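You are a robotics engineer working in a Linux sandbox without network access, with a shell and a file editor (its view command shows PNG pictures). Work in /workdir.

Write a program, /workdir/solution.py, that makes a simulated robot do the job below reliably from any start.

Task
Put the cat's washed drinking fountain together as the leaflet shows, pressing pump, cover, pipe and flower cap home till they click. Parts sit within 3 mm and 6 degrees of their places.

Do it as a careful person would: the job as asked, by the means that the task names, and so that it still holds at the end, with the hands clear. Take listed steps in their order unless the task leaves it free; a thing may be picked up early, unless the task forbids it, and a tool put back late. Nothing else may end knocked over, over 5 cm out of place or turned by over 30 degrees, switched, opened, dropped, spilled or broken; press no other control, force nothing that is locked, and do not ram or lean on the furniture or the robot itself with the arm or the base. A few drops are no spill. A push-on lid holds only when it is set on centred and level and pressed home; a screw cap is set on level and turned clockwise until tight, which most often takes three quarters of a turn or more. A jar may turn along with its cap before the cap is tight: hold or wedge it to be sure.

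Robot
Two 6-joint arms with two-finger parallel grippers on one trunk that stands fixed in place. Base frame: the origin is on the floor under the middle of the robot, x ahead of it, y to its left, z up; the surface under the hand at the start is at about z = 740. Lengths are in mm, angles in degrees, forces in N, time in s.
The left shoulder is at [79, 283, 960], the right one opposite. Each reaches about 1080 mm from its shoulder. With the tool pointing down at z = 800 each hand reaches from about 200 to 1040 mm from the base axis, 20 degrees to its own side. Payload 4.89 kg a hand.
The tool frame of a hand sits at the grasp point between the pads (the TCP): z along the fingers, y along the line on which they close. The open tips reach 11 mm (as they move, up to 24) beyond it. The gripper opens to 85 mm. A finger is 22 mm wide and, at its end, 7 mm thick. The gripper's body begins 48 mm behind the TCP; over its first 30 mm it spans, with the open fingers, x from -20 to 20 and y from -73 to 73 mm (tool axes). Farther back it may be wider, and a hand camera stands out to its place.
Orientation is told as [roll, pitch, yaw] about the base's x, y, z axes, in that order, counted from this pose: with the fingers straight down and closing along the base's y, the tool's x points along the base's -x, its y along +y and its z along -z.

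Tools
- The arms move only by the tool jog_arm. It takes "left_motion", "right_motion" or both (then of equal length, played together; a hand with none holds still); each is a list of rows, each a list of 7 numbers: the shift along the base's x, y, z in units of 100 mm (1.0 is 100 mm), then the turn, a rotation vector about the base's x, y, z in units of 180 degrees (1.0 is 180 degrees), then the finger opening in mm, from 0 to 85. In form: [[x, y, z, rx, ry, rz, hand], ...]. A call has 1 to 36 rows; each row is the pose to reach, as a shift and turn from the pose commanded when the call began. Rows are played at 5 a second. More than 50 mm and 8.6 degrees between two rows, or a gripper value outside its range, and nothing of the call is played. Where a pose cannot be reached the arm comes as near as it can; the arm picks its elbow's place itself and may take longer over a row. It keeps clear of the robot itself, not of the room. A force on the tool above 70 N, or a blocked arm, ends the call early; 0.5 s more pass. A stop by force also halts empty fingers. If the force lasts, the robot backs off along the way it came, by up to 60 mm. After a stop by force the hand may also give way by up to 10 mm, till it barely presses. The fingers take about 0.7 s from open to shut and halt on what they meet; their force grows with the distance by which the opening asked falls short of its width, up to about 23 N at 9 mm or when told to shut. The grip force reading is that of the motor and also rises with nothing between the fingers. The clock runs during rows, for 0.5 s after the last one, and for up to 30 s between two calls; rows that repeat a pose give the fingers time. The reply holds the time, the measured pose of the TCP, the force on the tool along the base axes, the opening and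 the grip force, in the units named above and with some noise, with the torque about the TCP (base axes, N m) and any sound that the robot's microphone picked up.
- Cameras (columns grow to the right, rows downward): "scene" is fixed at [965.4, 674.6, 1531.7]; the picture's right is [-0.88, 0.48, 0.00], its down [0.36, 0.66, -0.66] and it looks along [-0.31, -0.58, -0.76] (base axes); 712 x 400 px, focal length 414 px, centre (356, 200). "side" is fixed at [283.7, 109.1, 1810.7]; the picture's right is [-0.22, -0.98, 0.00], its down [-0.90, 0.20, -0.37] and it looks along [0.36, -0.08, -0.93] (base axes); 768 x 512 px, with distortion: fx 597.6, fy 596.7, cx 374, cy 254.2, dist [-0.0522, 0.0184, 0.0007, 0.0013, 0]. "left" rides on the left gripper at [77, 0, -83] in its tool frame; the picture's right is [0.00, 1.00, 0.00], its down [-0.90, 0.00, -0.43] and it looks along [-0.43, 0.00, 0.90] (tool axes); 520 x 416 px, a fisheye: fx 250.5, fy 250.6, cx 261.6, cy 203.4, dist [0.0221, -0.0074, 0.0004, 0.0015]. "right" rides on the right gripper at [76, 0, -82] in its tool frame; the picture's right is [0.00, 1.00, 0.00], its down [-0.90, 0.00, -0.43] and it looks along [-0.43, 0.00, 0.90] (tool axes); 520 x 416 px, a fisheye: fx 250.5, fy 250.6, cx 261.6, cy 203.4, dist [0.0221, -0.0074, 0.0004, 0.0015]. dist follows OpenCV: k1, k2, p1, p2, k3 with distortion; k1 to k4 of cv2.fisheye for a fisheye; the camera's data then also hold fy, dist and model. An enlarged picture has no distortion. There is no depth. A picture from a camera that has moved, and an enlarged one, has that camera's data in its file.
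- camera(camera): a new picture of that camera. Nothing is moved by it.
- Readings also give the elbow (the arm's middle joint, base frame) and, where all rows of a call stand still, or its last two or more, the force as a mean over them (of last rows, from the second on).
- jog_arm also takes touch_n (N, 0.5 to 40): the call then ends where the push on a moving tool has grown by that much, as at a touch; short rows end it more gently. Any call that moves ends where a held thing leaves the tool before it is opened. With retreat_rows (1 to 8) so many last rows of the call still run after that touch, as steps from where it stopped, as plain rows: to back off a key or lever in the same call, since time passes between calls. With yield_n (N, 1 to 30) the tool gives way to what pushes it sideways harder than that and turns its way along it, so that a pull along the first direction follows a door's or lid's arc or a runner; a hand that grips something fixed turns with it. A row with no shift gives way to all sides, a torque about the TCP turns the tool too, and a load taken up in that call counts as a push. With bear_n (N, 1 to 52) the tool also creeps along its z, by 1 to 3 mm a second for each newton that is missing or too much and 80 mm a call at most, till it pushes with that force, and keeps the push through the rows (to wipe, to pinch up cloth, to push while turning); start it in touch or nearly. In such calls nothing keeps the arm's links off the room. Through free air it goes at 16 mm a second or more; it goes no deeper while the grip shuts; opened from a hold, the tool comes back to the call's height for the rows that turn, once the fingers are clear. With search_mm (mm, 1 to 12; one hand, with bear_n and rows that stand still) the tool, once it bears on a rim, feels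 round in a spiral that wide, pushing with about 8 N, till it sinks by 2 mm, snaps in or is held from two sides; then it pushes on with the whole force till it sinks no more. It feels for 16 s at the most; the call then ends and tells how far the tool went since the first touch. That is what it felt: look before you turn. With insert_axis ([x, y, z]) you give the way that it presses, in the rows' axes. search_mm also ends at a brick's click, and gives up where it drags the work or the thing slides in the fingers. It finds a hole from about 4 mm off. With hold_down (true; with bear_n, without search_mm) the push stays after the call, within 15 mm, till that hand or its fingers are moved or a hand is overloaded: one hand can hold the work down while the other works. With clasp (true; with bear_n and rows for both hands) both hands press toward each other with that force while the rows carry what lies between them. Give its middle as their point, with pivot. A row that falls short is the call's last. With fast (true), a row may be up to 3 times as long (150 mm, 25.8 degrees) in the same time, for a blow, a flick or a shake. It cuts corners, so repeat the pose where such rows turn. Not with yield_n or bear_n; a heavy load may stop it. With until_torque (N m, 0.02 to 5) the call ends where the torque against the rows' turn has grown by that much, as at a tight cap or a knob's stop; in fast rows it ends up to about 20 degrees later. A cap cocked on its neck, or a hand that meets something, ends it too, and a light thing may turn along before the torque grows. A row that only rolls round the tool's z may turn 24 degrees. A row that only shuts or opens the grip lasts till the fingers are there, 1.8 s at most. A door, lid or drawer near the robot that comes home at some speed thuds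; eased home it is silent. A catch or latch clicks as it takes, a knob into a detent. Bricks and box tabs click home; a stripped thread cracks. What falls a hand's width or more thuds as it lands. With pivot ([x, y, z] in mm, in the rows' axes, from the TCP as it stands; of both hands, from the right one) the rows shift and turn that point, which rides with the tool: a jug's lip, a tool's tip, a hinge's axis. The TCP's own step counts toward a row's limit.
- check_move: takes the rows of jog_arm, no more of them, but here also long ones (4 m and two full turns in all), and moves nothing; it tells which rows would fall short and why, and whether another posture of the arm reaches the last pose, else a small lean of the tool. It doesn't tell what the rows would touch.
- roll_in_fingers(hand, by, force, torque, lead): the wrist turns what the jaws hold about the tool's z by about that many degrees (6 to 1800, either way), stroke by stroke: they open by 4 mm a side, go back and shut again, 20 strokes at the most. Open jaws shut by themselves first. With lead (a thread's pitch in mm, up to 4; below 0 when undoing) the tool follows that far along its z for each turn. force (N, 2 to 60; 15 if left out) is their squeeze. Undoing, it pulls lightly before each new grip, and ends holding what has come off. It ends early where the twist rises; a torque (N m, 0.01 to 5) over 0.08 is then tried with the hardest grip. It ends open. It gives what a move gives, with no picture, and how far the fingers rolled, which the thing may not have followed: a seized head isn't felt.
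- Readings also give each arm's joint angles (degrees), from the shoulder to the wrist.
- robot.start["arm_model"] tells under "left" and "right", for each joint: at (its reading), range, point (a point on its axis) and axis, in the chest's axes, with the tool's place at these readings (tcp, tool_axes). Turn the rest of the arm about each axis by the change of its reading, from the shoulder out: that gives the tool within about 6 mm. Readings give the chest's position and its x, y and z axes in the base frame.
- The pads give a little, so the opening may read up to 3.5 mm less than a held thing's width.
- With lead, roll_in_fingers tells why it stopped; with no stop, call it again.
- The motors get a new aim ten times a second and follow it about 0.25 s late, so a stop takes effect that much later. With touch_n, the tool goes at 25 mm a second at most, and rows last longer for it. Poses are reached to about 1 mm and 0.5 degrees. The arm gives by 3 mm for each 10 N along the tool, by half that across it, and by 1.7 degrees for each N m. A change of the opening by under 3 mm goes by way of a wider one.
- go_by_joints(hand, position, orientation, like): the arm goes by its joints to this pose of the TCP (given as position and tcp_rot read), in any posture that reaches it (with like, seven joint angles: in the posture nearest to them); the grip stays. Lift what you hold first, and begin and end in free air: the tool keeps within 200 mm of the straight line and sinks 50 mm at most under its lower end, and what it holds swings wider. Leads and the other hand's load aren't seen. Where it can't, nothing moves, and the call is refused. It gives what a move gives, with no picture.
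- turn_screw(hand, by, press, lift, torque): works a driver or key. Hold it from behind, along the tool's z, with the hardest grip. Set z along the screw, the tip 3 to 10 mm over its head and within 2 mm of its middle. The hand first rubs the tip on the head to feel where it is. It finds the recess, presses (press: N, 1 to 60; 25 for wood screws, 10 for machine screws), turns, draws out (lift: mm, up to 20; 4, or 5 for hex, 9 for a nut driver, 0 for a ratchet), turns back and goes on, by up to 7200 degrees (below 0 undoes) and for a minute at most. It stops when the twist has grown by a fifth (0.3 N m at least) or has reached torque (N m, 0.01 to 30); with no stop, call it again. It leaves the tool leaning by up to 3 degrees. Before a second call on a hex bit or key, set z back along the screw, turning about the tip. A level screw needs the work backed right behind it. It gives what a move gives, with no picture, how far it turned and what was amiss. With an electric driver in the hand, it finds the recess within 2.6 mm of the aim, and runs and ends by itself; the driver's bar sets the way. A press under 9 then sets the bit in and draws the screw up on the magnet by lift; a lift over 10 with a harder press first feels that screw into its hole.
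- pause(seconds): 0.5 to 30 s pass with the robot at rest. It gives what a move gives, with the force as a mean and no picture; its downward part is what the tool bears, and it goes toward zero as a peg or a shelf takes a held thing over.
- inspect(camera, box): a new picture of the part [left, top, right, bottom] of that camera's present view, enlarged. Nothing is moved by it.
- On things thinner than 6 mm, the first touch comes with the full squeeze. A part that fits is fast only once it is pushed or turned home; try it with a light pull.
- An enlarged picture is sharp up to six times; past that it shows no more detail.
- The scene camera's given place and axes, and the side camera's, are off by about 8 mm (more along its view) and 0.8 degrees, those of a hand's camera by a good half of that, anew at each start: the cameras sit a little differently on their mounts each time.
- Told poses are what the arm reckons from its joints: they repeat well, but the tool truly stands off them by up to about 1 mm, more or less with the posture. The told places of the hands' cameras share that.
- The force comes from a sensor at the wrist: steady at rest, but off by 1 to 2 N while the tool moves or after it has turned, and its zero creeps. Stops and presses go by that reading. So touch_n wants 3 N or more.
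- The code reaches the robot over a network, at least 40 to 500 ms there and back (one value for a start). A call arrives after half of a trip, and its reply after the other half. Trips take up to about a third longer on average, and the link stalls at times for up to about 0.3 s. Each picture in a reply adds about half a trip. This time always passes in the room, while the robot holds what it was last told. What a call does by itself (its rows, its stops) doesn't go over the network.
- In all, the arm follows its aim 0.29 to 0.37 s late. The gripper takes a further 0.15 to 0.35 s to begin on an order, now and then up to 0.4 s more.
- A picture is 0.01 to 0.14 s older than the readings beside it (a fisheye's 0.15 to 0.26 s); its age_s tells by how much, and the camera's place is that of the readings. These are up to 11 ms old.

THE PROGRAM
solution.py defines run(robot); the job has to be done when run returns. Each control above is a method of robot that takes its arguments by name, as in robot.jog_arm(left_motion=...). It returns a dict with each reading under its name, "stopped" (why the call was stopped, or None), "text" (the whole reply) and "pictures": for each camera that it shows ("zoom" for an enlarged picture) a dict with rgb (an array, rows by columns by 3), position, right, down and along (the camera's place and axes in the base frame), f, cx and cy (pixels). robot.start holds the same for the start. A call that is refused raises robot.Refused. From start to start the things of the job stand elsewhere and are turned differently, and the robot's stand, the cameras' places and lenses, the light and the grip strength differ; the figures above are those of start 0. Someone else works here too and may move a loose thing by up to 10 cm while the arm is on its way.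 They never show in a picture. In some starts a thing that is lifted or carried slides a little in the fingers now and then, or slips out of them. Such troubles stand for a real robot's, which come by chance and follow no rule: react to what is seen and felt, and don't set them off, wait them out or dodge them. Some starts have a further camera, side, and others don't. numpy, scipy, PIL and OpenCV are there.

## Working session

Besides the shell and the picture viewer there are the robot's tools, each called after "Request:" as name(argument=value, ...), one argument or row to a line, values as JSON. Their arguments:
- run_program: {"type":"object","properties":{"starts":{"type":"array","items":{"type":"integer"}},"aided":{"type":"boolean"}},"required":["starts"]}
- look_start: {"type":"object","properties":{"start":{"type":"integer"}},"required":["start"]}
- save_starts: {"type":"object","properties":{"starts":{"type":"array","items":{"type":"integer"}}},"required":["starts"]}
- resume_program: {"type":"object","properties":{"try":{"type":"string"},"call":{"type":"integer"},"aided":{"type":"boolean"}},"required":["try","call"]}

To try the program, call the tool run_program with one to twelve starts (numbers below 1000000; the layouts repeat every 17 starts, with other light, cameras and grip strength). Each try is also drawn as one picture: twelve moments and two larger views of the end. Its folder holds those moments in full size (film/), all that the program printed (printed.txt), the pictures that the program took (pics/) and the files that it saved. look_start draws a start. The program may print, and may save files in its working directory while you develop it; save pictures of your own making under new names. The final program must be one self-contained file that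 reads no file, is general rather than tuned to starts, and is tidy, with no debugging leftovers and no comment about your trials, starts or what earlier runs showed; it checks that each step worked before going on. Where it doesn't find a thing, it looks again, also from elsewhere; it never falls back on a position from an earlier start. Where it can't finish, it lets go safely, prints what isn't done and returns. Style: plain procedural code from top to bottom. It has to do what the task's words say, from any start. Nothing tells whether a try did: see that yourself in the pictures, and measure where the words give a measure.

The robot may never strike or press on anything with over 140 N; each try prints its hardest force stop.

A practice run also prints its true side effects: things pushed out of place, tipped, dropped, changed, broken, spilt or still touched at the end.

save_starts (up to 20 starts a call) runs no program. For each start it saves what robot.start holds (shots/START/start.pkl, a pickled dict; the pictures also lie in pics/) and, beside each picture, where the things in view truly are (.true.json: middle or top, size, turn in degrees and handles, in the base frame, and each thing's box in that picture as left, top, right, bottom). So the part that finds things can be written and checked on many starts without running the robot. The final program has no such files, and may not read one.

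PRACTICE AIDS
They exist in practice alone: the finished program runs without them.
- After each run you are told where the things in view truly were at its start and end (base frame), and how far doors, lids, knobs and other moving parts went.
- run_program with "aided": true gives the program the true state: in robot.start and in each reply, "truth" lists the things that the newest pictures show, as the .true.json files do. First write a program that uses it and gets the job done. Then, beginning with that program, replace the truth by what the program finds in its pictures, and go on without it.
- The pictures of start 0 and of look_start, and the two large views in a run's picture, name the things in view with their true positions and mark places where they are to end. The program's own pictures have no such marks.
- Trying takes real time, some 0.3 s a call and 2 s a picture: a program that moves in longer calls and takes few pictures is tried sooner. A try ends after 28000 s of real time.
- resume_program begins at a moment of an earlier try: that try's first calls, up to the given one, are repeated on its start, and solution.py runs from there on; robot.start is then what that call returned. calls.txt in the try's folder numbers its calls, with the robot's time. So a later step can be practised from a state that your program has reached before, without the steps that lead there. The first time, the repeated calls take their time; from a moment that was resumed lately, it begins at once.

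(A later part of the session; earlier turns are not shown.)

```bash
cd /workdir; cat src/7_work.py
```

```text
# ---------------------------------------------------------------- taking bearings

def nearest_hand(job, point):
    return min(HANDS, key=lambda hand: np.linalg.norm(job["arms"][hand]["base"] - point))


def calibrate(job, hand, bowl):
    """Learns how a hand's camera sits on its mount, from four sides of the bowl; gives the bowl's pose or None."""
    arm, views = job["arms"][hand], []
    arm["correction"] = np.eye(4)
    for angles in ((-80, 0, 0), (0, 0, 20), (0, -10, -20), (80, 0, 0)):
        travel(job, hand, vantage(arm, middle_of("bowl", bowl), 280, *angles))
        view = look_at(job, hand, middle_of("bowl", bowl), 115)
        sight = unit(view["aim"] - view["camera"][:3, 3])
        guesses = [shifted(bowl, depth * sight) for depth in range(-27, 28, 3)]
        view["support"], view["bowl"] = best_fit(view, "bowl", guesses, 35, (10, 10, 10, 1, 1, 1))
        note('bowl view', round(view['support'], 2))  #DBG
        snapshot(view, [('bowl', view['bowl'])], f"bowl {view['support']:.2f}")  #DBG
        if view["support"] < 0.25:
            return None
        bowl = frame(view["bowl"][:3, 3] + (bowl - view["bowl"])[2, 3] / sight[2] * sight)
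        views.append(view)
    arm["correction"], bowl, quality = fit_mount(views, bowl)
    note('calibrated', hand, arm['correction'][:3, 3], turn_vector(arm['correction'][:3, :3]), bowl[:3, 3], quality)  #DBG
    return bowl if quality > max(0.36, 0.7 * max(view["support"] for view in views)) else None


def find_board(job, hand, bowl):
    views = []
    for yaw in (0, 50, -50):
        travel(job, hand, vantage(job["arms"][hand], bowl[:3, 3] - [40, 0, 0], 430, yaw))
        views.append(look_wide(job, hand))
        score, board = fit_board(views, bowl)
        note('board', score, board[:3, 3], heading(board[:3, 0]))  #DBG
        if score > 0.2:
            return board
    raise RuntimeError("the board wasn't found")


def take_bearings(job):
    """Finds the bowl, calibrates both hand cameras on it and finds the board."""
    pictures = {name: job["robot"].camera(camera=name)["pictures"][name] if job["setbacks"] else picture
                for name, picture in job["robot"].start["pictures"].items()}
    views = [hand_view(job, name, picture) if name in HANDS else new_view(picture, told_camera(picture))
             for name, picture in pictures.items()]
    for point in bowl_places(views):
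        if any(np.linalg.norm(point - arm["base"]) > 1080 for arm in job["arms"].values()):
            continue
        first = nearest_hand(job, point)
        bowl = calibrate(job, HANDS[first == "left"], frame(point))
        bowl = bowl if bowl is None else calibrate(job, first, bowl)
        if bowl is not None:
            job["board"] = find_board(job, first, bowl)
            job["built"] = [("bowl", frame(bowl[:3, 3], job["board"][:3, :3]))]
            return
    for hand in HANDS:
        park(job, hand)
    raise RuntimeError("the bowl wasn't found")


def look_over(job, point, yaw):
    """Four sharp views of the table round a point."""
    hand = nearest_hand(job, point)
    travel(job, hand, vantage(job["arms"][hand], point, 400, yaw))
    return [look_at(job, hand, point + job["board"][:3, :2] @ (x, y), 145) for x in (-80, 80) for y in (-90, 90)]


def survey(job):
    """Looks over the table for all parts that aren't built in, each time from other places."""
    along, across, yaw = ((0, -20, 0), (40, -50, 35), (-40, 20, -35))[job["surveys"] % 3]
    points = [carry(job["board"], [x + along, across, 0]) for x in (-320, 0, 320)]
    points.sort(key=lambda point: nearest_hand(job, point) != job["hand"])
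    views = [view for point in points for view in look_over(job, point, yaw)]
    if job["surveys"] == 0:
        x, y, _ = BOARD_SIZE / 2
        job["board"] = refine_board(views, job["board"])
        job["rim"] = carry(job["board"], trace([(x, y, 0), (-x, y, 0), (-x, -y, 0), (x, -y, 0), (x, y, 0)], 4)[:, :3])
        job["built"] = [("bowl", frame(built(job, "bowl")[:3, 3], job["board"][:3, :3]))]
    spots, job["surveys"] = busy_spots(job["board"], views), job["surveys"] + 1
    found, missing = find_parts(job["board"], spots, ORDER[len(job["built"]) - 1:], job["built"] + job["pegs"])
    job["loose"] = found + [part for part in job["loose"] if part[0] in missing and not overlaps(found, *part)]
    for view in views: snapshot(view, job['loose'], 'survey')  #DBG
    checkpoint(job, 'survey')  #DBG
    for kind in dict.fromkeys(missing):
        if sum(name == kind for name, _ in job["built"] + job["loose"]) < ORDER.count(kind):
            hunt(job, kind, spots)
    job["astray"] = False


def two_views(job, point, radius):
    """Close views of a place from two sides, or none where neither hand gets there."""
    for hand in sorted(HANDS, key=lambda hand: hand != nearest_hand(job, point)):
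        arm, views = job["arms"][hand], []
        for yaws in ((-75, 75), (-20, 100), (-100, 20)):
            try:
                poses = [vantage(arm, point, 310, yaw) for yaw in yaws]
            except RuntimeError:
                continue
            if strain(arm, *poses) < np.inf:
                for pose in poses:
                    travel(job, hand, pose)
                    views.append(look_at(job, hand, point, radius))
                return views
    return []


def fallen_near(job, kind, views, point, reach):
    """The pose of a part that two views agree on within reach of a point, or None."""
    offsets = [offset for offset in grid(*[np.arange(-90, 91, 30.0)] * 2, 0).reshape(-1, 3)
               if np.linalg.norm(offset) <= reach]
    hints = fallen_poses(job, [(view, point + offset) for view in views for offset in offsets], kind, 2 if reach else 6)
    fits = [joint_fit(views, kind, pose, job["built"]) for _, pose in hints]
    note('hunt', kind, point.round(), [(round(score, 2), *middle_of(kind, pose).round(), round(tilt_of(pose))) for score, pose in sorted(fits, key=lambda f: -f[0])[:4]])  #DBG
    for view in views: snapshot(view, [(kind, pose) for _, pose in sorted(fits, key=lambda f: -f[0])[:1]], f'hunt {kind}')  #DBG
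    for score, pose in sorted(fits, key=lambda fit: -fit[0]):
        if score > 0.38 and not overlaps(job["built"] + job["loose"], kind, pose) \
                and lowest_of(kind, pose) > ground_under(job["board"], carry(pose, SHAPES[kind]["skin"])).min() - 4:
            view = max(views, key=lambda view: abs(unit(pose[:3, 3] - view["camera"][:3, 3]) @ pose[:3, 2]))
            return pose @ end_over_end(kind) if turned_over(view, kind, pose, job["built"]) else pose
    return None


def hunt(job, kind, spots):
    """Looks closely for a part that doesn't stand free: round where it was last, then where a survey hints at it."""
    bowl, last = built(job, "bowl")[:3, 3], job["last seen"]
    places = [(middle_of(kind, pose), 0) for _, pose in fallen_poses(job, spots, kind, 2)]
    places = [(point, reach) for i, (point, reach) in enumerate(places)
              if all(np.linalg.norm((point - other)[:2]) > 25 for other, _ in places[:i])][:3]
    if last is not None:
        over_bowl = np.linalg.norm((last - bowl)[:2]) < 110
        places.insert(1, (bowl + 40 * UP if over_bowl else np.r_[last[:2], bowl[2] + 10], 90))
    for point, reach in places:
        views = two_views(job, point, span_of(kind) + max(reach, 35))
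        pose = fallen_near(job, kind, views, point, reach) if views else None
        if pose is not None:
            job["loose"].append((kind, pose))
            return


def sight_fountain(job, hand, mate, in_hand=()):
    """Corrects the poses of the built parts, and closely that of one of them; gives how far the fountain was off."""
    large = "bowl" if built(job, "lid") is None else "lid"

    def others(kind):
        return all_but(job, built(job, kind)) + list(in_hand)

    for radius, within in ((105, 8), (220, 120)):
        view = look_at(job, hand, middle_of(large, built(job, large)) + 20 * UP, radius)
        score, pose = best_fit(view, large, [built(job, large)], within, (3, 3, 1.5, 0.15, 0.15, 1),
                               others(large) if within < 10 else in_hand)
        snapshot(view, [(large, pose)], f'sight {large} {score:.2f}')  #DBG
        if score > 0.33:
            break
    else:
        raise RuntimeError("the fountain isn't where it was")
    shift = pose[:3, 3] - built(job, large)[:3, 3]
    note('sight', large, round(score, 2), shift, pose[:3, 3])  #DBG
    job["built"] = [(kind, shifted(place, shift)) for kind, place in job["built"]]
    if mate != large and np.linalg.norm(shift) < 6:
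        guess, top = built(job, mate), SHAPES[mate]["height"] * UP
        view = look_at(job, hand, carry(guess, top), SHAPES[mate]["radius"] + 14)
        score, pose = best_fit(view, mate, [guess], 3, (1, 1, 0.15, 0.3, 0.3, 2), others(mate))
        off = (carry(pose, top) - carry(guess, top)) * [1, 1, 0]
        note('mate', mate, round(score, 2), carry(pose, SHAPES[mate]['height'] * UP) - carry(guess, SHAPES[mate]['height'] * UP), swing(UP, pose[:3, 2]))  #DBG
        snapshot(view, [(mate, pose)], f'mate {mate} {score:.2f}')  #DBG
        if score > 0.25 and np.linalg.norm(off) < (1.5 if mate == "tray" else 4):
            pose = standing(guess[:3, 3] + off, pose)
            job["built"] = [(kind, pose if kind == mate else place) for kind, place in job["built"]]
    return np.linalg.norm(shift)


# ---------------------------------------------------------------- taking a part

def follow(tool, old, new):
    """Moves a tool pose along with a part, leaving the part's spin aside."""
    return shifted(turned_about(tool, old[:3, 3], swing(old[:3, 2], new[:3, 2])), new[:3, 3] - old[:3, 3])


def look_at_loose(job, hand, kind, pose):
    """A close fit of a loose part near where it was seen."""
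    middle, others = middle_of(kind, pose), all_but(job)
    view = look_at(job, hand, middle, span_of(kind) + 18)
    guesses = [pose] + [guess for guess in resting_poses(job["board"], kind, middle)
                        if guess[:3, 2] @ pose[:3, 2] > 0.85 and abs(guess[2, 3] - pose[2, 3]) < 15]
    score, pose = best_fit(view, kind, guesses, 13, RESTING, others)
    if tilt_of(pose) < np.degrees(3.5 / SHAPES[kind]["radius"]):
        level = turned_about(pose, middle_of(kind, pose), swing(pose[:3, 2], UP))
        fit = snap(view, kind, level, (3, 3, 1.5, 0.1, 0.1, 5), others)
        score, pose = fit if fit[0] > score - 0.1 else (score, pose)
    note('loose', kind, round(score, 2), pose[:3, 3], round(tilt_of(pose), 1))  #DBG
    snapshot(view, [(kind, pose)], f'loose {kind} {score:.2f}')  #DBG
    if score < 0.36:
        raise RuntimeError(f"the {kind} isn't where it was")
    if turned_over(view, kind, pose, others):
        job["loose"].append((kind, pose @ end_over_end(kind)))
        job["astray"] = False
        raise RuntimeError(f"the {kind} lies the other way up")
    return pose


def holds(job, hand, kind):
    return -5 < job["reply"][hand + "_gripper_width"] - GRIPS[kind][0] < 3


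def look_in_hand(job):
    """Finds the pose of the held part in the tool frame."""
    hand, kind, held = job["hand"], job["load"], job["held"]
    if not holds(job, hand, kind):
        raise RuntimeError(f"the {kind} has slipped")
    pads, fits = np.array([0, 0, tip_reach(GRIPS[kind][0]) - 4]), []
    for spread in (1, 2.5):
        view = look_at(job, hand, middle_of(kind, tool_of(job, hand) @ held), span_of(kind) + 9 * spread)
        others = [(name, inverse(view["tool"]) @ pose) for name, pose in job["built"]]
        view.update(camera=inverse(view["tool"]) @ view["camera"], tool=np.eye(4))
        guesses = [shifted(turned_about(held, pads, [0, pitch * spread, 0]), [0, 0, slide * spread])
                   for pitch in (0, -5, 5, -11, 11, -18, 18) for slide in (0, -2.5, 2.5, 5)]
        fits.append(best_fit(view, kind, guesses, 7 * spread, IN_FINGERS, others))
        snapshot(view, [(kind, fits[-1][1])], f'held {kind} {fits[-1][0]:.2f}')  #DBG
        if fits[-1][0] > 0.45:
            break
    score, seen = max(fits, key=lambda fit: fit[0])
    note('held', kind, round(score, 2), seen[:3, 3], 'moved', seen[:3, 3] - held[:3, 3], swing(held[:3, 2], seen[:3, 2]))  #DBG
    if score < 0.3:
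        raise RuntimeError(f"the {kind} doesn't show in the fingers")
    job["held"] = seen


def choose_grip(job, kind, poses, seats):
    """The easiest grip on one of some parts: for one of the seats or, failing that, for a clear spot. Or None."""
    for places, most_pitch in chain([(seats, 32)] * bool(seats), rests_for(job, kind, poses[:1])):
        plans = [plan_grip(job, kind, pose, places, most_pitch) for pose in poses]
        if any(plans):
            return min(filter(None, plans), key=lambda plan: plan["cost"])
    return plan_grab(job, kind, poses[0])


def take(job, kind, plan):
    """Goes to a part, grips it and lifts it. Till that has worked, the part counts as astray."""
    hand, grasp, pose = plan["hand"], plan["grasp"], plan["pose"]
    note('plan', kind, hand, round(plan['cost'], 1), 'lean', round(angle_between(-grasp[:3, 2], UP)), 'pitch', round(angle_between(-grasp[:3, 2], pose[:3, 2])), plan['opening'])  #DBG
    for place in ("loose", "built"):
        job[place] = [part for part in job[place] if part[1] is not plan["seen"]]
    job["astray"], job["last seen"], job["arms"][hand]["opening"] = True, grasp[:3, 3], 85.0
    job["failed grasps"].append((hand, grasp))
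    travel(job, hand, hover_over(grasp))
    for near in (False, True):
        if near:
            job["arms"][hand]["opening"] = min(plan["opening"], 85)
            x, _, z = carry(inverse(grasp) @ pose, SHAPES[kind]["skin"]).T
            move(job, hand, grasp @ frame([0, 0, z[abs(x) < 15].min() - tip_reach(GRIPS[kind][0]) - 22]))
        seen = look_at_loose(job, hand, kind, pose)
        grasp, pose = follow(grasp, pose, seen), seen
    way = grasp[:3, 2]
    distance = (grasp[:3, 3] - tool_of(job, hand)[:3, 3]) @ way - 8
    move(job, hand, shifted(grasp, -distance * way))
    if feel_along(job, hand, way, distance, 3, 7):
        raise RuntimeError(f"the fingers met something on their way to the {kind}")
    held = inverse(tool_of(job, hand)) @ pose
    width = set_fingers(job, hand, 0, 5)
    note('gripped', kind, job['reply'][hand + '_gripper_width'], job['reply'][hand + '_gripper_force'], 'miss', tool_of(job, hand)[:3, 3] - grasp[:3, 3])  #DBG
    if not (width > 4 if plan["rough"] else holds(job, hand, kind)):
        raise RuntimeError(f"the fingers missed the {kind}")
    job.update(load=kind, held=held, astray=False, misses=0)
    job["failed grasps"].pop()
    if kind == "pipe" and tilt_of(pose) < 5 and not job["pegs"]:
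        job["pegs"] = [("peg", frame(pose[:3, 3]))]
    move(job, hand, shifted(tool_of(job, hand), 20 * UP), pace=8)
    move(job, hand, carrying_pose(job, tool_of(job, hand)), pace=25)
    if plan["rough"]:
        set_aside(job, as_it_hangs=True)
    else:
        look_in_hand(job)
< truncated lines 275-285 >
    arm["opening"], job["setbacks"] = 0.0, job["setbacks"] + 1
    travel(job, hand, raised(first))
    move(job, hand, shifted(first, 8 * UP), pace=20)
    if ease_down(job, hand, 13, 3, FIRM_TOUCH)[1][2] < 1:
        raise RuntimeError(f"the fingertips missed the {kind}")
    move(job, hand, shifted(arm["aim"], (last - first)[:3, 3]), pace=5)
    note('dragged', job['reply'][hand + '_force'], job['reply'][hand + '_position'])  #DBG
    move(job, hand, raised(tool_of(job, hand)), pace=20)
    set_fingers(job, hand, 85)


def fetch(job, kind, poses, seats):
    plan = choose_grip(job, kind, poses, seats)
    if plan is None:
        draw_nearer(job, kind, poses[0])
    else:
        take(job, kind, plan)


def let_go(job):
    """Opens the fingers a little, lifts them clear and opens them wide."""
    hand = job["hand"]
    set_fingers(job, hand, job["reply"][hand + "_gripper_width"] + 9.5, 5)
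    if job["load"]:
        job["last seen"], job["load"] = (tool_of(job, hand) @ job["held"])[:3, 3], None
    move(job, hand, raised(tool_of(job, hand)))
    set_fingers(job, hand, 85)


def set_aside(job, as_it_hangs=False):
    """Puts the held part down on a clear spot, as nearly upright as the hand can; only then is its pose known."""
    hand, kind, held = job["hand"], job["load"], job["held"]
    tool, spots, seat = tool_of(job, hand), clear_spots(job, kind, all_but(job)), None
    if not spots:
        raise RuntimeError(f"there is no room for the {kind}")
    roll = posture(job["arms"][hand], tool)[1]
    for seats, _ in () if as_it_hangs else rests_for(job, kind):
        _, setting, seat = best_setting(job, hand, kind, inverse(held), seats, roll,
                                        skin_of(all_but(job), seats[0][:3, 3]))
        if setting is not None:
            break
    else:
        setting = frame(spots[0], tool_axes(yaw_and_lean(tool)[0]))
        lowest = min(lowest_of(kind, setting @ held), setting[2, 3] - 24)
        setting = shifted(setting, (job["board"][2, 3] - lowest) * UP)
    note('aside', kind, setting[:3, 3], seat is not None and round(tilt_of(seat)), 'lean', round(angle_between(-setting[:3, 2], UP)))  #DBG
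    travel(job, hand, shifted(setting, 25 * UP))
    for _ in range(2):
        if feel_along(job, hand, -UP, 30, 1.5, 6):
            break
    if seat is not None and tilt_of(seat) < 5:
        job["loose"].append((kind, seat))
    else:
        job["astray"] = True
    let_go(job)


# ---------------------------------------------------------------- putting a part in

# The part that it goes onto, and heights of its foot over the board: where the two meet, where it is
# let go and where it is home. Motor and cover are pushed till they click. A side force of little over
# 1 N on the top of the pipe pops the cover off, so the last parts are let go early and slide home.
SEATS = {"motor": ("bowl", 9.8, 0, 6), "impeller": ("motor", 32, 16.5, 14), "cover": ("motor", 32, 22, 28),
         "sleeve": ("cover", 44, 12, 10), "pipe": ("cover", 55, 48, 44), "tray": ("pipe", 128, 53.5, 52),
         "pod": ("tray", 60, 56.5, 55), "lid": ("pipe", 128, 67.5, 66), "collar": ("pipe", 128, 126, 92),
         "ring": ("pipe", 128, 126, 106), "cap": ("pipe", 128, 126, 121)}
LIGHT_TOUCH, FIRM_TOUCH = 1.25, 4.0
PRESSES = (1.5, 3.5, 5.5, 7.5, 9.5, 12)
IN_FINGERS = (4, 1, 4, 2, 8, 5)


def pockets(job):
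    return [carry(built(job, "tray"), toward(angle) * POCKET_RADIUS) for angle in (90, 210, 330)]


def seats_for(job, kind):
    """The poses in which the next part of a kind may be let go."""
    base = shifted(built(job, "bowl"), max(SEATS[kind][2:]) * UP)
    places = [base]
    if kind == "pod":
        places = [frame(np.r_[pocket[:2], base[2, 3]]) for pocket in pockets(job)]
        places = [place for place in places if not overlaps([p for p in job["built"] if p[0] == "pod"], kind, place)]
    return [seat for place in places for seat in spun(place, SHAPES[kind]["period"] if kind in KEYED else 15)]


def setting_for(tool, held, kind, seat):
    """The tool pose nearest to the given one that has the held part on the seat."""
    axes = (tool @ held)[:3, :3]
    axes = turn(swing(axes[:, 2], seat[:3, 2])) @ axes
    if kind in KEYED:
        axes = axes @ turn([0, 0, wrap(heading(axes.T @ seat[:3, 0]), SHAPES[kind]["period"])])
    return frame(seat[:3, 3], axes) @ inverse(held)


def sighting_pose(job, setting):
    """A pose near the way down from which the camera sees past the held part to its mate."""
    hand, kind, held = job["hand"], job["load"], job["held"]
    arm, mate = job["arms"][hand], SEATS[kind][0]
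    top = max(carry(pose, SHAPES[name]["skin"])[:, 2].max() for name, pose in all_but(job))
    above = shifted(setting, (top + 14 + 12 * job["misses"] - (setting @ held)[2, 3]) * UP)
    options = [(-1, above)]
    for distance in np.array([0.5, 1, 1.3]) * (SHAPES[kind]["radius"] + 28):
        for tool in (shifted(above, distance * toward(angle)) for angle in range(0, 360, 30)):
            if crowding(job, hand, tool, (GRIPS[kind][0],), NO_POINTS, NO_POINTS) + strain(arm, tool) < np.inf \
                    and carry(inverse(job["board"]), tool[:3, 3])[1] + SHAPES[kind]["radius"] < 185:
                view = {"picture": arm["lens"], "camera": tool @ arm["mount"], "tool": tool, "opening": GRIPS[kind][0]}
                of_mate, of_bowl = (shown_edges(view, name, built(job, name), [(kind, tool @ held)], 3)[3]
                                    for name in (mate, "bowl"))
                options.append((min(of_mate, 0.95) + 0.5 * of_bowl - distance / 500, tool))
    return max(options, key=lambda option: option[0])[1]


def mouth_for(job, kind, seat):
    """The seat, centred on the mate's mouth as that was last seen, and at the board's height."""
    mouths = pockets(job) if kind == "pod" else [built(job, SEATS[kind][0])[:3, 3]]
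    mouth = min(mouths, key=lambda point: np.linalg.norm(point - seat[:3, 3]))
    return frame(np.r_[mouth[:2], built(job, "bowl")[2, 3]], seat[:3, :3])


def line_up(job, goal, top):
    """Brings the held part straight down from a height to a pose; looks that it hasn't slid in the fingers."""
    hand, kind = job["hand"], job["load"]
    for _ in range(5):
        slide(job, hand, max(top - (tool_of(job, hand) @ job["held"])[2, 3], 0), 10)
        setting = setting_for(tool_of(job, hand), job["held"], kind, goal)
        settle(job, hand, shifted(setting, (top - goal[2, 3]) * UP), job["held"][:3, 3])
        slide(job, hand, goal[2, 3] - (tool_of(job, hand) @ job["held"])[2, 3] + 6)
        look_in_hand(job)
        part = tool_of(job, hand) @ job["held"]
        note('lined up', kind, part[:3, 3] - goal[:3, 3], round(tilt_of(part), 1))  #DBG
        if np.linalg.norm((part - goal)[:2, 3]) < 0.75 and tilt_of(part) < 1.5:
            return slide(job, hand, (goal - part)[2, 3])
    raise RuntimeError(f"the {kind} doesn't stay still in the fingers")


def thread_on(job, mouth):
    """Feels the held part over its mate; where it catches, it tries again a little toward the side force.

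    The lid is felt further down than the others, past the step in its bore where its plate meets its hub.
    """
    hand, kind = job["hand"], job["load"]
    mate, entry, release, home = SEATS[kind]
    top, start = (tool_of(job, hand) @ job["held"])[2, 3], entry + RUN_UP
    threaded = entry - (12 if kind == "lid" else 4)
    steps = round(start - (release if entry - release < 11 else threaded))
    force, side_force = (2.5, LIGHT_TOUCH) if mate == "pipe" else (10 if release < home else 6, FIRM_TOUCH)
    for _ in range(3):
        line_up(job, shifted(mouth, start * UP), top)
        done, push = ease_down(job, hand, steps, force, side_force)
        if kind in job["clicked"] or start - done < home + 1.5 or (done == steps and push[2] < force):
            return start - done
        ease_up(job, hand, done - 2)
        # A press makes the arm give way outward, which shows as a side force of its own.
        outward = toward(posture(job["arms"][hand], tool_of(job, hand))[0])
        aside = push * [1, 1, 0] + (0.08 if mate == "pipe" else 0.28) * push[2] * outward
        foot = (tool_of(job, hand) @ job["held"])[:3, 3]
        mouth = frame(np.r_[foot[:2], mouth[2, 3]] + 0.8 * unit(aside), mouth[:3, :3])
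        note('nudge', aside)  #DBG
    raise RuntimeError(f"the {kind} doesn't go in")


def put_in(job):
    """Sets the held part in its place."""
    hand, kind = job["hand"], job["load"]
    mate, _, release, home = SEATS[kind]
    seats, roll = seats_for(job, kind), posture(job["arms"][hand], tool_of(job, hand))[1]
    _, setting, seat = best_setting(job, hand, kind, inverse(job["held"]), seats, roll,
                                    skin_of(all_but(job), seats[0][:3, 3]))
    if setting is None:
        return set_aside(job)
    travel(job, hand, sighting_pose(job, setting))
    if sight_fountain(job, hand, mate, [(kind, tool_of(job, hand) @ job["held"])]) >= 6:
        return None
    mouth, job["pushed"] = mouth_for(job, kind, seat), kind
    height = thread_on(job, mouth)
    if height > max(release, home) + 2:
        run_down(job, hand, height - release)
    note('down', kind, (tool_of(job, hand) @ job['held'])[:3, 3] - mouth[:3, 3] - home * UP)  #DBG
    part = tool_of(job, hand) @ job["held"]
    job["astray"] = True
    let_go(job)
    check_placed(job, kind, standing(mouth[:3, 3] + home * UP, part), max(part[2, 3] - mouth[2, 3] - home, 0))
    job["astray"] = False
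    checkpoint(job, kind)  #DBG


def check_placed(job, kind, home, drop):
    """Looks that a part is home, if need be from other sides; a part that isn't counts as loose again."""
    hand, fits = job["hand"], []
    guesses = [shifted(home, rise * UP) for rise in np.arange(0, drop + 7, 3)]
    for yaw in (None, 60, -60):
        if yaw:
            travel(job, hand, vantage(job["arms"][hand], middle_of(kind, home), 270, yaw))
        view = look_at(job, hand, middle_of(kind, home), span_of(kind) + 12 + drop / 2)
        fits.append(best_fit(view, kind, guesses, 5, (1, 1, 2, 2, 2, 5), job["built"]))
        score, pose = fits[-1]
        spin = wrap(heading(pose[:3, 0]) - heading(job["board"][:3, 0]), SHAPES[kind]["period"]) if kind in KEYED else 0
        note('placed', kind, round(score, 2), pose[:3, 3] - home[:3, 3], round(tilt_of(pose), 1), round(spin, 1))  #DBG
        snapshot(view, [(kind, pose)], f'placed {kind} {score:.2f}')  #DBG
        if score > 0.33 and np.linalg.norm(pose[:3, 3] - home[:3, 3]) < 2.7 and max(tilt_of(pose), abs(spin)) < 4.5:
            job["built"].append((kind, home))
            return
    if kind in job["clicked"]:
        job["built"].append((kind, home))
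        return
    score, pose = max(fits, key=lambda fit: fit[0])
    if score > 0.4:
        job["loose"].append((kind, pose))
        job["astray"] = False
    raise RuntimeError(f"the {kind} isn't in its place")


def press_home(job, kind):
    """Presses a built part with the fingertips and lets it go, each time a little harder, till it clicks."""
    hand, tool, opening = plan_press(job, kind)
    before, slack = built(job, kind), unfastened(job)
    job["arms"][hand]["opening"] = 85.0
    travel(job, hand, raised(tool))
    if sight_fountain(job, hand, kind) >= 6:
        return
    tool = shifted(tool, built(job, kind)[:3, 3] - before[:3, 3])
    set_fingers(job, hand, opening, 4)
    settle(job, hand, raised(tool), [0, 0, tip_reach(opening)])
    slide(job, hand, (tool - tool_of(job, hand))[2, 3] + RUN_UP)
    job["pushed"] = kind
    for force in PRESSES:
        done, _ = ease_down(job, hand, RUN_UP + 12, force, LIGHT_TOUCH if kind in ("pipe", "cap") else FIRM_TOUCH)
        ease_up(job, hand, done)
        if unfastened(job) != slack:
            break
    slide(job, hand, (raised(tool) - tool_of(job, hand))[2, 3], 8)
    set_fingers(job, hand, 85)
    checkpoint(job, 'pressed_' + kind)  #DBG
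    if kind not in job["clicked"]:
        raise RuntimeError(f"the {kind} didn't click")


# ---------------------------------------------------------------- the job

def unfastened(job):
    return [kind for kind, _ in job["built"] if kind in WEAKEST_FIRST and kind not in job["clicked"]]


def still_to_do(job):
    return [f"press the {kind} home" for kind in unfastened(job)] \
        + [f"put in the {kind}" for kind in ORDER[max(len(job["built"]) - 1, 0):]]


def back_off(job):
    """After a setback: lifts the hand clear, with the part if it still has it."""
    hand = job["hand"]
    job["misses"] += 1
    if job["load"] and holds(job, hand, job["load"]):
        move(job, hand, raised(tool_of(job, hand)), pace=10)
    else:
        job["astray"] |= bool(job["load"])
        let_go(job)
    job["stumbled"] = False


def next_step(job):
    """Does the one thing that is next."""
    slack, placed = unfastened(job), len(job["built"]) - 1
    if job["stumbled"]:
        back_off(job)
    elif not job["built"]:
        take_bearings(job)
    elif job["load"]:
        (set_aside if slack or job["misses"] > 2 else put_in)(job)
    elif job["astray"]:
        survey(job)
    elif slack and (placed <= ORDER.index("tray") or slack[0] == "cap"):
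        press_home(job, slack[0])
    elif slack:
        on_top = [part for part in job["loose"] if np.linalg.norm((part[1] - built(job, "bowl"))[:2, 3]) < 85]
        kind, pose = (job["built"] + on_top)[-1]
        fetch(job, kind, [pose], [])
    else:
        kind = ORDER[placed]
        poses = [pose for name, pose in job["loose"] if name == kind]
        if not poses:
            job["astray"] = True
            raise RuntimeError(f"the {kind} wasn't found")
        fetch(job, kind, poses, seats_for(job, kind))


def run(robot):
    job = {"robot": robot, "reply": robot.start, "arms": {hand: new_arm(robot.start, hand) for hand in HANDS},
           "built": [], "loose": [], "pegs": [], "clicked": set(), "pushed": None, "hand": HANDS[0], "load": None,
           "last seen": None, "failed grasps": [], "astray": True, "stumbled": False,
           "misses": 0, "surveys": 0, "setbacks": 0}
    troubles = (RuntimeError, ValueError, IndexError, robot.Refused)
    restore(job)  #DBG
    for _ in range(150):
        if not still_to_do(job) or job["setbacks"] > 11 or ("cap" in job["clicked"] and unfastened(job)):
            break
        try:
            next_step(job)
        except troubles as trouble:
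            print("Setback:", trouble)
            note('SETBACK', repr(trouble))  #DBG
            job.update(stumbled=True, setbacks=job["setbacks"] + 1)
            checkpoint(job, 'setback')  #DBG
    try:
        if job["stumbled"]:
            back_off(job)
        if job["load"]:
            set_aside(job)
        for hand in HANDS:
            park(job, hand)
    except troubles as trouble:
        print("The hands couldn't be taken clear:", trouble)
    print("Not done: " + ", ".join(still_to_do(job)) if still_to_do(job) else "The fountain is put together.")
```

```bash
cd /workdir; cat src/5_motion.py; ls runs | tail -5; ls runs/056*
```

```text
# ---------------------------------------------------------------- the arms

CELL = 1.0  # The arm moves on a grid this fine.
RUN_UP = 5


def new_arm(start, hand):
    """An arm's dimensions from its model, and the place of its camera."""
    model = start["arm_model"][hand]
    point, across = np.array(model["point"]), np.array(model["axis"][1])
    base = np.array(start["chest position"]) + point[0] @ np.array(start["chest axes"])
    return {"base": base,
            "offset": (point[5] - point[0]) @ across,
            "upper": np.linalg.norm(np.cross(point[3] - point[1], across)),
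            "fore": np.linalg.norm(np.cross(point[4] - point[3], across)),
            "wrist": abs((point[6] - point[5]) @ model["axis"][5]),
            "hand": (model["tcp"] - point[5]) @ model["tool_axes"][2],
            "rest": frame([base[0] + 370, 1.15 * base[1], TABLE_Z + 390], tool_axes(0)),
            "lens": start["pictures"][hand],
            "mount": inverse(read_tool(start, hand)) @ told_camera(start["pictures"][hand]),
            "correction": np.eye(4), "aim": read_tool(start, hand), "opening": 85.0}


def read_tool(reply, hand):
    axes = Rotation.from_euler("xyz", reply[hand + "_tcp_rot"], degrees=True).as_matrix()
    return frame(reply[hand + "_position"], axes @ DOWN_AXES)


def tool_of(job, hand):
    return read_tool(job["reply"], hand)


def posture(arm, tool):
    """The arm's heading, its wrist's roll, its stretch (1 is straight) and its wrist's three corners."""
    centre = tool[:3, 3] - arm["hand"] * tool[:3, 2]
    out = centre - arm["base"]
    azimuth = heading(out) - np.degrees(np.arcsin(np.clip(arm["offset"] / np.hypot(out[0], out[1]), -1, 1)))
    across = toward(azimuth + 90)
    link = unit(np.cross(tool[:3, 2], across))
    roll = np.degrees(np.arctan2(link @ tool[:3, 1], -link @ tool[:3, 0]))
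    bend = centre - arm["wrist"] * link
    first = bend - arm["offset"] * across
    stretch = np.linalg.norm(first - arm["base"]) / (arm["upper"] + arm["fore"])
    return azimuth, roll, stretch, np.array([centre, bend, first])


def reaches(arm, tool):
    azimuth, roll, stretch, _ = posture(arm, tool)
    return abs(roll) < 160 and 0.24 < stretch < 0.985 and abs(tool[:3, 2] @ toward(azimuth + 90)) < 0.9


def path_between(arm, start, end, pace):
    """Poses on a straight line, gentle at both ends, turning the way that the wrist's range allows."""
    yaws, leans = [], []
    for pose in (start, end):
        (yaw, lean), (azimuth, roll, _, _) = yaw_and_lean(pose), posture(arm, pose)
        yaws.append(azimuth - roll + wrap(yaw - azimuth + roll))
        leans.append(lean)
    degrees = abs(yaws[1] - yaws[0]) + np.linalg.norm(leans[1] - leans[0])
    rows = int(max(np.linalg.norm(end[:3, 3] - start[:3, 3]) / pace, degrees / 8.4)) + 1
    shares = np.r_[np.arange(rows) + 0.5, rows] / rows if rows > 1 else [1]
    return [frame(start[:3, 3] + (end[:3, 3] - start[:3, 3]) * s,
                  tool_axes(yaws[0] + (yaws[1] - yaws[0]) * s, leans[0] + (leans[1] - leans[0]) * s)) for s in shares]


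def apart(a, b):
    """How far apart two poses are; a degree counts as 2 mm."""
    return max(np.linalg.norm(a[:3, 3] - b[:3, 3]), 2 * np.linalg.norm(turn_vector(a[:3, :3] @ b[:3, :3].T)))


def listen(job):
    """Keeps track of the joints that are fast. Where one pops, it is the weakest."""
    for sound in re.findall("snap|pop", job["reply"].get("heard") or ""):
        if sound == "snap":
            job["clicked"].add(job["pushed"])
        else:
            print("Setback: a joint popped open")
            job["clicked"].discard(next((kind for kind in WEAKEST_FIRST if kind in job["clicked"]), None))


def jog(job, hand, poses, **limits):
    """Plays poses as the rows of one call, and keeps track of the pose that is commanded."""
    arm = job["arms"][hand]
    start = arm["aim"]
    rows = np.round([[*(pose[:3, 3] - start[:3, 3]) / 100, *turn_vector(pose[:3, :3] @ start[:3, :3].T) / 180,
                      arm["opening"]] for pose in poses], 3)
    job["reply"] = job["robot"].jog_arm(**{hand + "_motion": rows.tolist()}, **limits)
    listen(job)
    end, here = frame(start[:3, 3] + 100 * rows[-1, :3], turn(180 * rows[-1, 3:6]) @ start[:3, :3]), tool_of(job, hand)
    trust = 1.0 if job["reply"]["stopped"] or apart(here, end) > 10 else 0.15 * (apart(start, end) > 25)
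    arm["aim"] = frame(end[:3, 3] + trust * (here[:3, 3] - end[:3, 3]),
                       turn(trust * turn_vector(here[:3, :3] @ end[:3, :3].T)) @ end[:3, :3])
    return job["reply"]


def move(job, hand, *stops, pace=47):
    """Takes the hand through free air from stop to stop."""
    arm, ahead, shortfalls = job["arms"][hand], list(stops), 0
    while ahead:
        here = arm["aim"]
        legs = [path_between(arm, a, b, pace) for a, b in zip([here] + ahead, ahead)]
        poses = [pose for leg in legs for pose in leg] + [ahead[-1]]
        count = min(len(poses), 36)
        turns = [np.linalg.norm(turn_vector(pose[:3, :3] @ here[:3, :3].T)) for pose in poses[:count]]
        count = next((i for i, degrees in enumerate(turns) if degrees > 170), count)
        if jog(job, hand, poses[:count])["stopped"]:
            raise RuntimeError(f"the {hand} arm was stopped: {job['reply']['stopped']}")
        done = int((np.cumsum([len(leg) for leg in legs]) <= count).sum())
        if apart(tool_of(job, hand), poses[count - 1]) > 5:
            done, shortfalls = min(done, len(ahead) - 1), shortfalls + 1
        if shortfalls > 1:
            raise RuntimeError(f"the {hand} arm fell short of its pose")
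        ahead = ahead[done:]


def set_fingers(job, hand, opening, rows=3):
    job["arms"][hand]["opening"] = float(np.clip(opening, 0, 85))
    return jog(job, hand, [job["arms"][hand]["aim"]] * rows)[hand + "_gripper_width"]


def hand_view(job, hand, picture):
    arm, told = job["arms"][hand], told_camera(picture)
    return new_view(picture, told @ arm["correction"], told @ inverse(arm["mount"]),
                    job["reply"][hand + "_gripper_width"])


def look_wide(job, hand):
    return hand_view(job, hand, job["robot"].camera(camera=hand)["pictures"][hand])


def look_at(job, hand, point, radius):
    """An enlarged picture of a ball round a point, from where the hand is."""
    arm = job["arms"][hand]
    local = carry(inverse(tool_of(job, hand) @ arm["mount"] @ arm["correction"]), point)
    size = np.array(arm["lens"]["rgb"].shape[1::-1])
    centre = np.clip(lens_pixels(arm["lens"], local), 45, size - 45)
    half = max(arm["lens"]["f"] * np.arcsin(min(radius / np.linalg.norm(local), 0.75)), 38)
    box = np.r_[np.maximum(centre - half, 0), np.minimum(centre + half, size)]
    reply = job["robot"].inspect(camera=hand, box=[int(v) for v in box])
    return dict(hand_view(job, hand, reply["pictures"]["zoom"]), aim=point)


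def vantage(arm, point, distance, yaw=0.0, pitch=0.0, roll=0.0):
    """A tool pose whose camera looks at a point, leaning as far as the arm's reach demands."""
    azimuth = posture(arm, frame(point, DOWN_AXES))[0]
    aim = carry(arm["mount"], [0, -0.15 * distance, distance])
    for extra in sorted(range(-50, 30, 5), key=abs):
        axes = turn((pitch + extra) * toward(azimuth + 90)) @ tool_axes(azimuth + yaw, roll * toward(azimuth))
        pose = frame(np.maximum(point - axes @ aim, [-np.inf, -np.inf, TRAVEL_Z - 22]), axes)
        if reaches(arm, pose) and posture(arm, pose)[2] < 0.97:
            return pose
    raise RuntimeError("a place to look from is out of reach")


def raised(tool):
    return shifted(tool, max(TRAVEL_Z - tool[2, 3], 0) * UP)


def park(job, hand):
    here, rest = tool_of(job, hand), job["arms"][hand]["rest"]
    if np.linalg.norm(here[:3, 3] - rest[:3, 3]) > 20:
        move(job, hand, raised(here), rest)


def carrying_pose(job, tool):
    """The tool just so high over its place that the hand and its load clear everything round them."""
    hand, kind = job["hand"], job["load"]
    hull = box_points(np.vstack([hand_boxes(GRIPS[kind][0]), CAMERA_BOXES]), 3)
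    points = carry(tool, np.vstack([hull, carry(job["held"], SHAPES[kind]["skin"])]))
    rise = job["board"][2, 3] + 42 - points[:, 2].min()
    for name, pose in all_but(job):
        skin, middle = carry(pose, SHAPES[name]["skin"]), middle_of(name, pose)
        reach = np.linalg.norm((skin - middle)[:, :2], axis=1).max()
        near = np.linalg.norm((points - middle)[:, :2], axis=1) < reach + 30
        rise = max(rise, skin[:, 2].max() + 14 - points[near, 2].min(initial=np.inf))
    while tool[2, 3] + rise < TRAVEL_Z \
            and crowding(job, hand, shifted(tool, rise * UP), (85,), NO_POINTS, NO_POINTS) > 3:
        rise += 10
    return shifted(tool, rise * UP)


def low_road(job, start, end):
    """Poses between two places along which a load stays low, so that it can't fall far."""
    poses = [start] + path_between(job["arms"][job["hand"]], start, end, 30)
    heights = np.array([carrying_pose(job, pose)[2, 3] for pose in poses])
    heights[[0, -1]] = np.maximum(heights[[0, -1]], [start[2, 3], end[2, 3]])
    ramps = [heights - 30 * np.maximum(abs(np.arange(len(poses)) - i) - 1, 0) for i in range(len(poses))]
    return [shifted(pose, (ramp.max() - pose[2, 3]) * UP) for pose, ramp in zip(poses, ramps)]


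def travel(job, hand, goal):
    """Parks the other hand, and goes up and over everything to the goal."""
    park(job, HANDS[hand == "left"])
    job["hand"], here = hand, tool_of(job, hand)
    if job["load"]:
        move(job, hand, *low_road(job, here, goal), goal)
    else:
        move(job, hand, *[raised(pose) for pose in (here, goal) if pose[2, 3] < TRAVEL_Z - 5], goal)


def settle(job, hand, goal, point):
    """Brings a point of the tool frame closely over its goal. Only a long hop shifts the arm's grid."""
    move(job, hand, goal)
    for hop in range(6):
        miss = (carry(goal, point) - carry(tool_of(job, hand), point)) * [1, 1, 0]
        note('settle', miss, job['arms'][hand]['aim'][:2, 3] - tool_of(job, hand)[:2, 3], turn_vector(goal[:3, :3] @ tool_of(job, hand)[:3, :3].T))  #DBG
        if np.linalg.norm(miss) < 0.25 + 0.07 * hop:
            break
        aim = frame(np.r_[(tool_of(job, hand)[:3, 3] + miss)[:2], goal[2, 3]], goal[:3, :3])
        aside = shifted(aim, 16 * toward(heading(job["board"][:3, 0]) - 30 - 24 * hop))
        jog(job, hand, [aside, aside, aim, aim, aim])


def slide(job, hand, rise, pace=4.0):
    """Goes straight up or down, slowly enough to stay in one column of the arm's grid."""
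    arm = job["arms"][hand]
    rows = int(min(abs(rise) / pace + 1, 34))
    start = frame(np.r_[tool_of(job, hand)[:2, 3], arm["aim"][2, 3]], arm["aim"][:3, :3])
    if jog(job, hand, [shifted(start, rise * min(row / rows, 1) * UP) for row in range(1, rows + 2)])["stopped"]:
        raise RuntimeError(f"the {hand} arm was stopped: {job['reply']['stopped']}")


def feel_along(job, hand, way, distance, pace, force):
    """Goes that far along a way at a steady pace (mm a row); tells whether it met something."""
    start, rows = job["arms"][hand]["aim"], int(np.clip(distance / pace + 1, 1, 34))
    shares = np.r_[np.arange(rows) + 0.5, rows, rows] / rows
    return bool(jog(job, hand, [shifted(start, way * distance * s) for s in shares], touch_n=force)["stopped"])


def step_to(job, hand, aim):
    """Makes one short step and gives the force at rest."""
    reply = jog(job, hand, [aim] * 3)
    return np.array(reply.get(hand + "_mean force", reply[hand + "_force"]))


def ease_down(job, hand, steps, force, side_force):
    """Goes down cell by cell, feeling at rest, till a sound or too much force; gives the steps and the push.

    The first three steps go through free air. They give the force's zero, and bring the commanded pose to
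    the middle of its cell: near a border, a step down may throw the hand sideways by a whole cell.
    """
    arm, places, zeros = job["arms"][hand], [], []
    trace_ = []  #DBG
    for done in range(1, steps + 1):
        if done <= 3:
            places.append(tool_of(job, hand)[:2, 3])
        aim = frame(np.r_[np.mean(places, 0), arm["aim"][2, 3] - CELL], arm["aim"][:3, :3])
        felt = step_to(job, hand, aim)
        zeros += [felt] * (done <= 3)
        push = felt - np.mean(zeros[-2:], 0)
        trace_.append('%d:%.1f/%.1f/%.1f@%.1f,%.1f,%.1f' % (done, *push @ turn([0, 0, posture(arm, aim)[0]]), *(job['reply'][hand + '_position'] - aim[:3, 3]) @ turn([0, 0, posture(arm, aim)[0]])))  #DBG
        if job["reply"].get("heard") or job["reply"]["stopped"] or push[2] > force \
                or np.linalg.norm(push[:2]) > side_force:
            break
    note('ease', job['pushed'], *trace_, job['reply'].get('heard') or '')  #DBG
    return done, push


def run_down(job, hand, distance):
    """Lowers a part that is threaded on its mate in short steps, as far as it runs freely."""
    arm, places = job["arms"][hand], [tool_of(job, hand)[:2, 3]]
    forces = [step_to(job, hand, arm["aim"])]
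    trace_ = []  #DBG
    for _ in range(int(distance / (3 * CELL) + 0.3)):
        places.append(tool_of(job, hand)[:2, 3])
        aim = frame(np.r_[np.mean(places[-4:], 0), arm["aim"][2, 3] - 3 * CELL], arm["aim"][:3, :3])
        forces.append(step_to(job, hand, aim))
        push = forces[-1] - np.median(forces[:3], 0)
        trace_.append('%.1f/%.1f/%.1f@%.1f,%.1f' % (*push @ turn([0, 0, posture(arm, aim)[0]]), *(job['reply'][hand + '_position'][:2] - places[0]) @ turn([0, 0, posture(arm, aim)[0]])[:2, :2]))  #DBG
        if job["reply"].get("heard") or job["reply"]["stopped"] or push[2] > 4 or np.linalg.norm(push[:2]) > 1.6:
            break
    note('run', job['pushed'], *trace_, job['reply'].get('heard') or '')  #DBG


def ease_up(job, hand, steps):
    for _ in range(steps):
        jog(job, hand, [shifted(job["arms"][hand]["aim"], CELL * UP)])
056_start5230
056_start6347
056_start7462
056_start8575
056_start9688
runs/056_start136:
calls.txt
film
film.png
pics
printed.txt
solution.py

runs/056_start137:
calls.txt
film
film.png
pics
printed.txt
solution.py

runs/056_start138:
calls.txt
film
film.png
pics
printed.txt
solution.py

runs/056_start139:
calls.txt
film
film.png
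pics
printed.txt
solution.py

runs/056_start140:
calls.txt
film
film.png
pics
printed.txt
solution.py

runs/056_start20001:
calls.txt
film
film.png
pics
printed.txt
solution.py

runs/056_start4117:
calls.txt
film
film.png
pics
printed.txt
solution.py

runs/056_start5230:
calls.txt
film
film.png
pics
printed.txt
solution.py

runs/056_start6347:
calls.txt
film
film.png
pics
printed.txt
solution.py

runs/056_start7462:
calls.txt
film
film.png
pics
printed.txt
solution.py

runs/056_start8575:
calls.txt
film
film.png
pics
printed.txt
solution.py

runs/056_start9688:
calls.txt
film
film.png
pics
printed.txt
solution.py
```

```bash
cd /workdir; cat runs/056_start5230/printed.txt; sed -n 36,52p runs/056_start5230/calls.txt | cut -c1-900; for s in 140 7462 20001; do echo == $s; cat runs/056_start$s/printed.txt; done
```

```text
Setback: the left arm was stopped: stopped in row 4 (left hand): the held thing left the tool; the commanded pose is now the measured one
Setback: the motor wasn't found
Setback: the motor wasn't found
Setback: the motor wasn't found
Setback: the motor wasn't found
Setback: the motor wasn't found
Setback: the motor wasn't found
Setback: the motor wasn't found
Setback: the motor wasn't found
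Setback: the motor wasn't found
Setback: the motor wasn't found
Setback: the motor wasn't found
Not done: put in the motor, put in the impeller, put in the cover, put in the sleeve, put in the pipe, put in the tray, put in the pod, put in the pod, put in the pod, put in the lid, put in the collar, put in the ring, put in the cap
36 72.4 s inspect
37 106.3 s jog_arm
38 106.7 s inspect
39 109.9 s jog_arm
40 110.3 s inspect
41 112.6 s jog_arm
42 116.4 s jog_arm
43 119.0 s jog_arm
44 121.1 s jog_arm
45 123.6 s jog_arm
46 126.1 s jog_arm
47 128.2 s jog_arm
48 130.8 s jog_arm
49 134.3 s jog_arm
50 134.8 s inspect
51 135.5 s inspect
52 136.2 s inspect
== 140
Setback: the left arm was stopped: stopped in row 18 (left hand): the held thing left the tool; the commanded pose is now the measured one
The fountain is put together.
== 7462
Setback: the tray has slipped
The fountain is put together.
== 20001
Setback: the left arm was stopped: stopped in row 8 (left hand): the held thing left the tool; the commanded pose is now the measured one
The fountain is put together.
```

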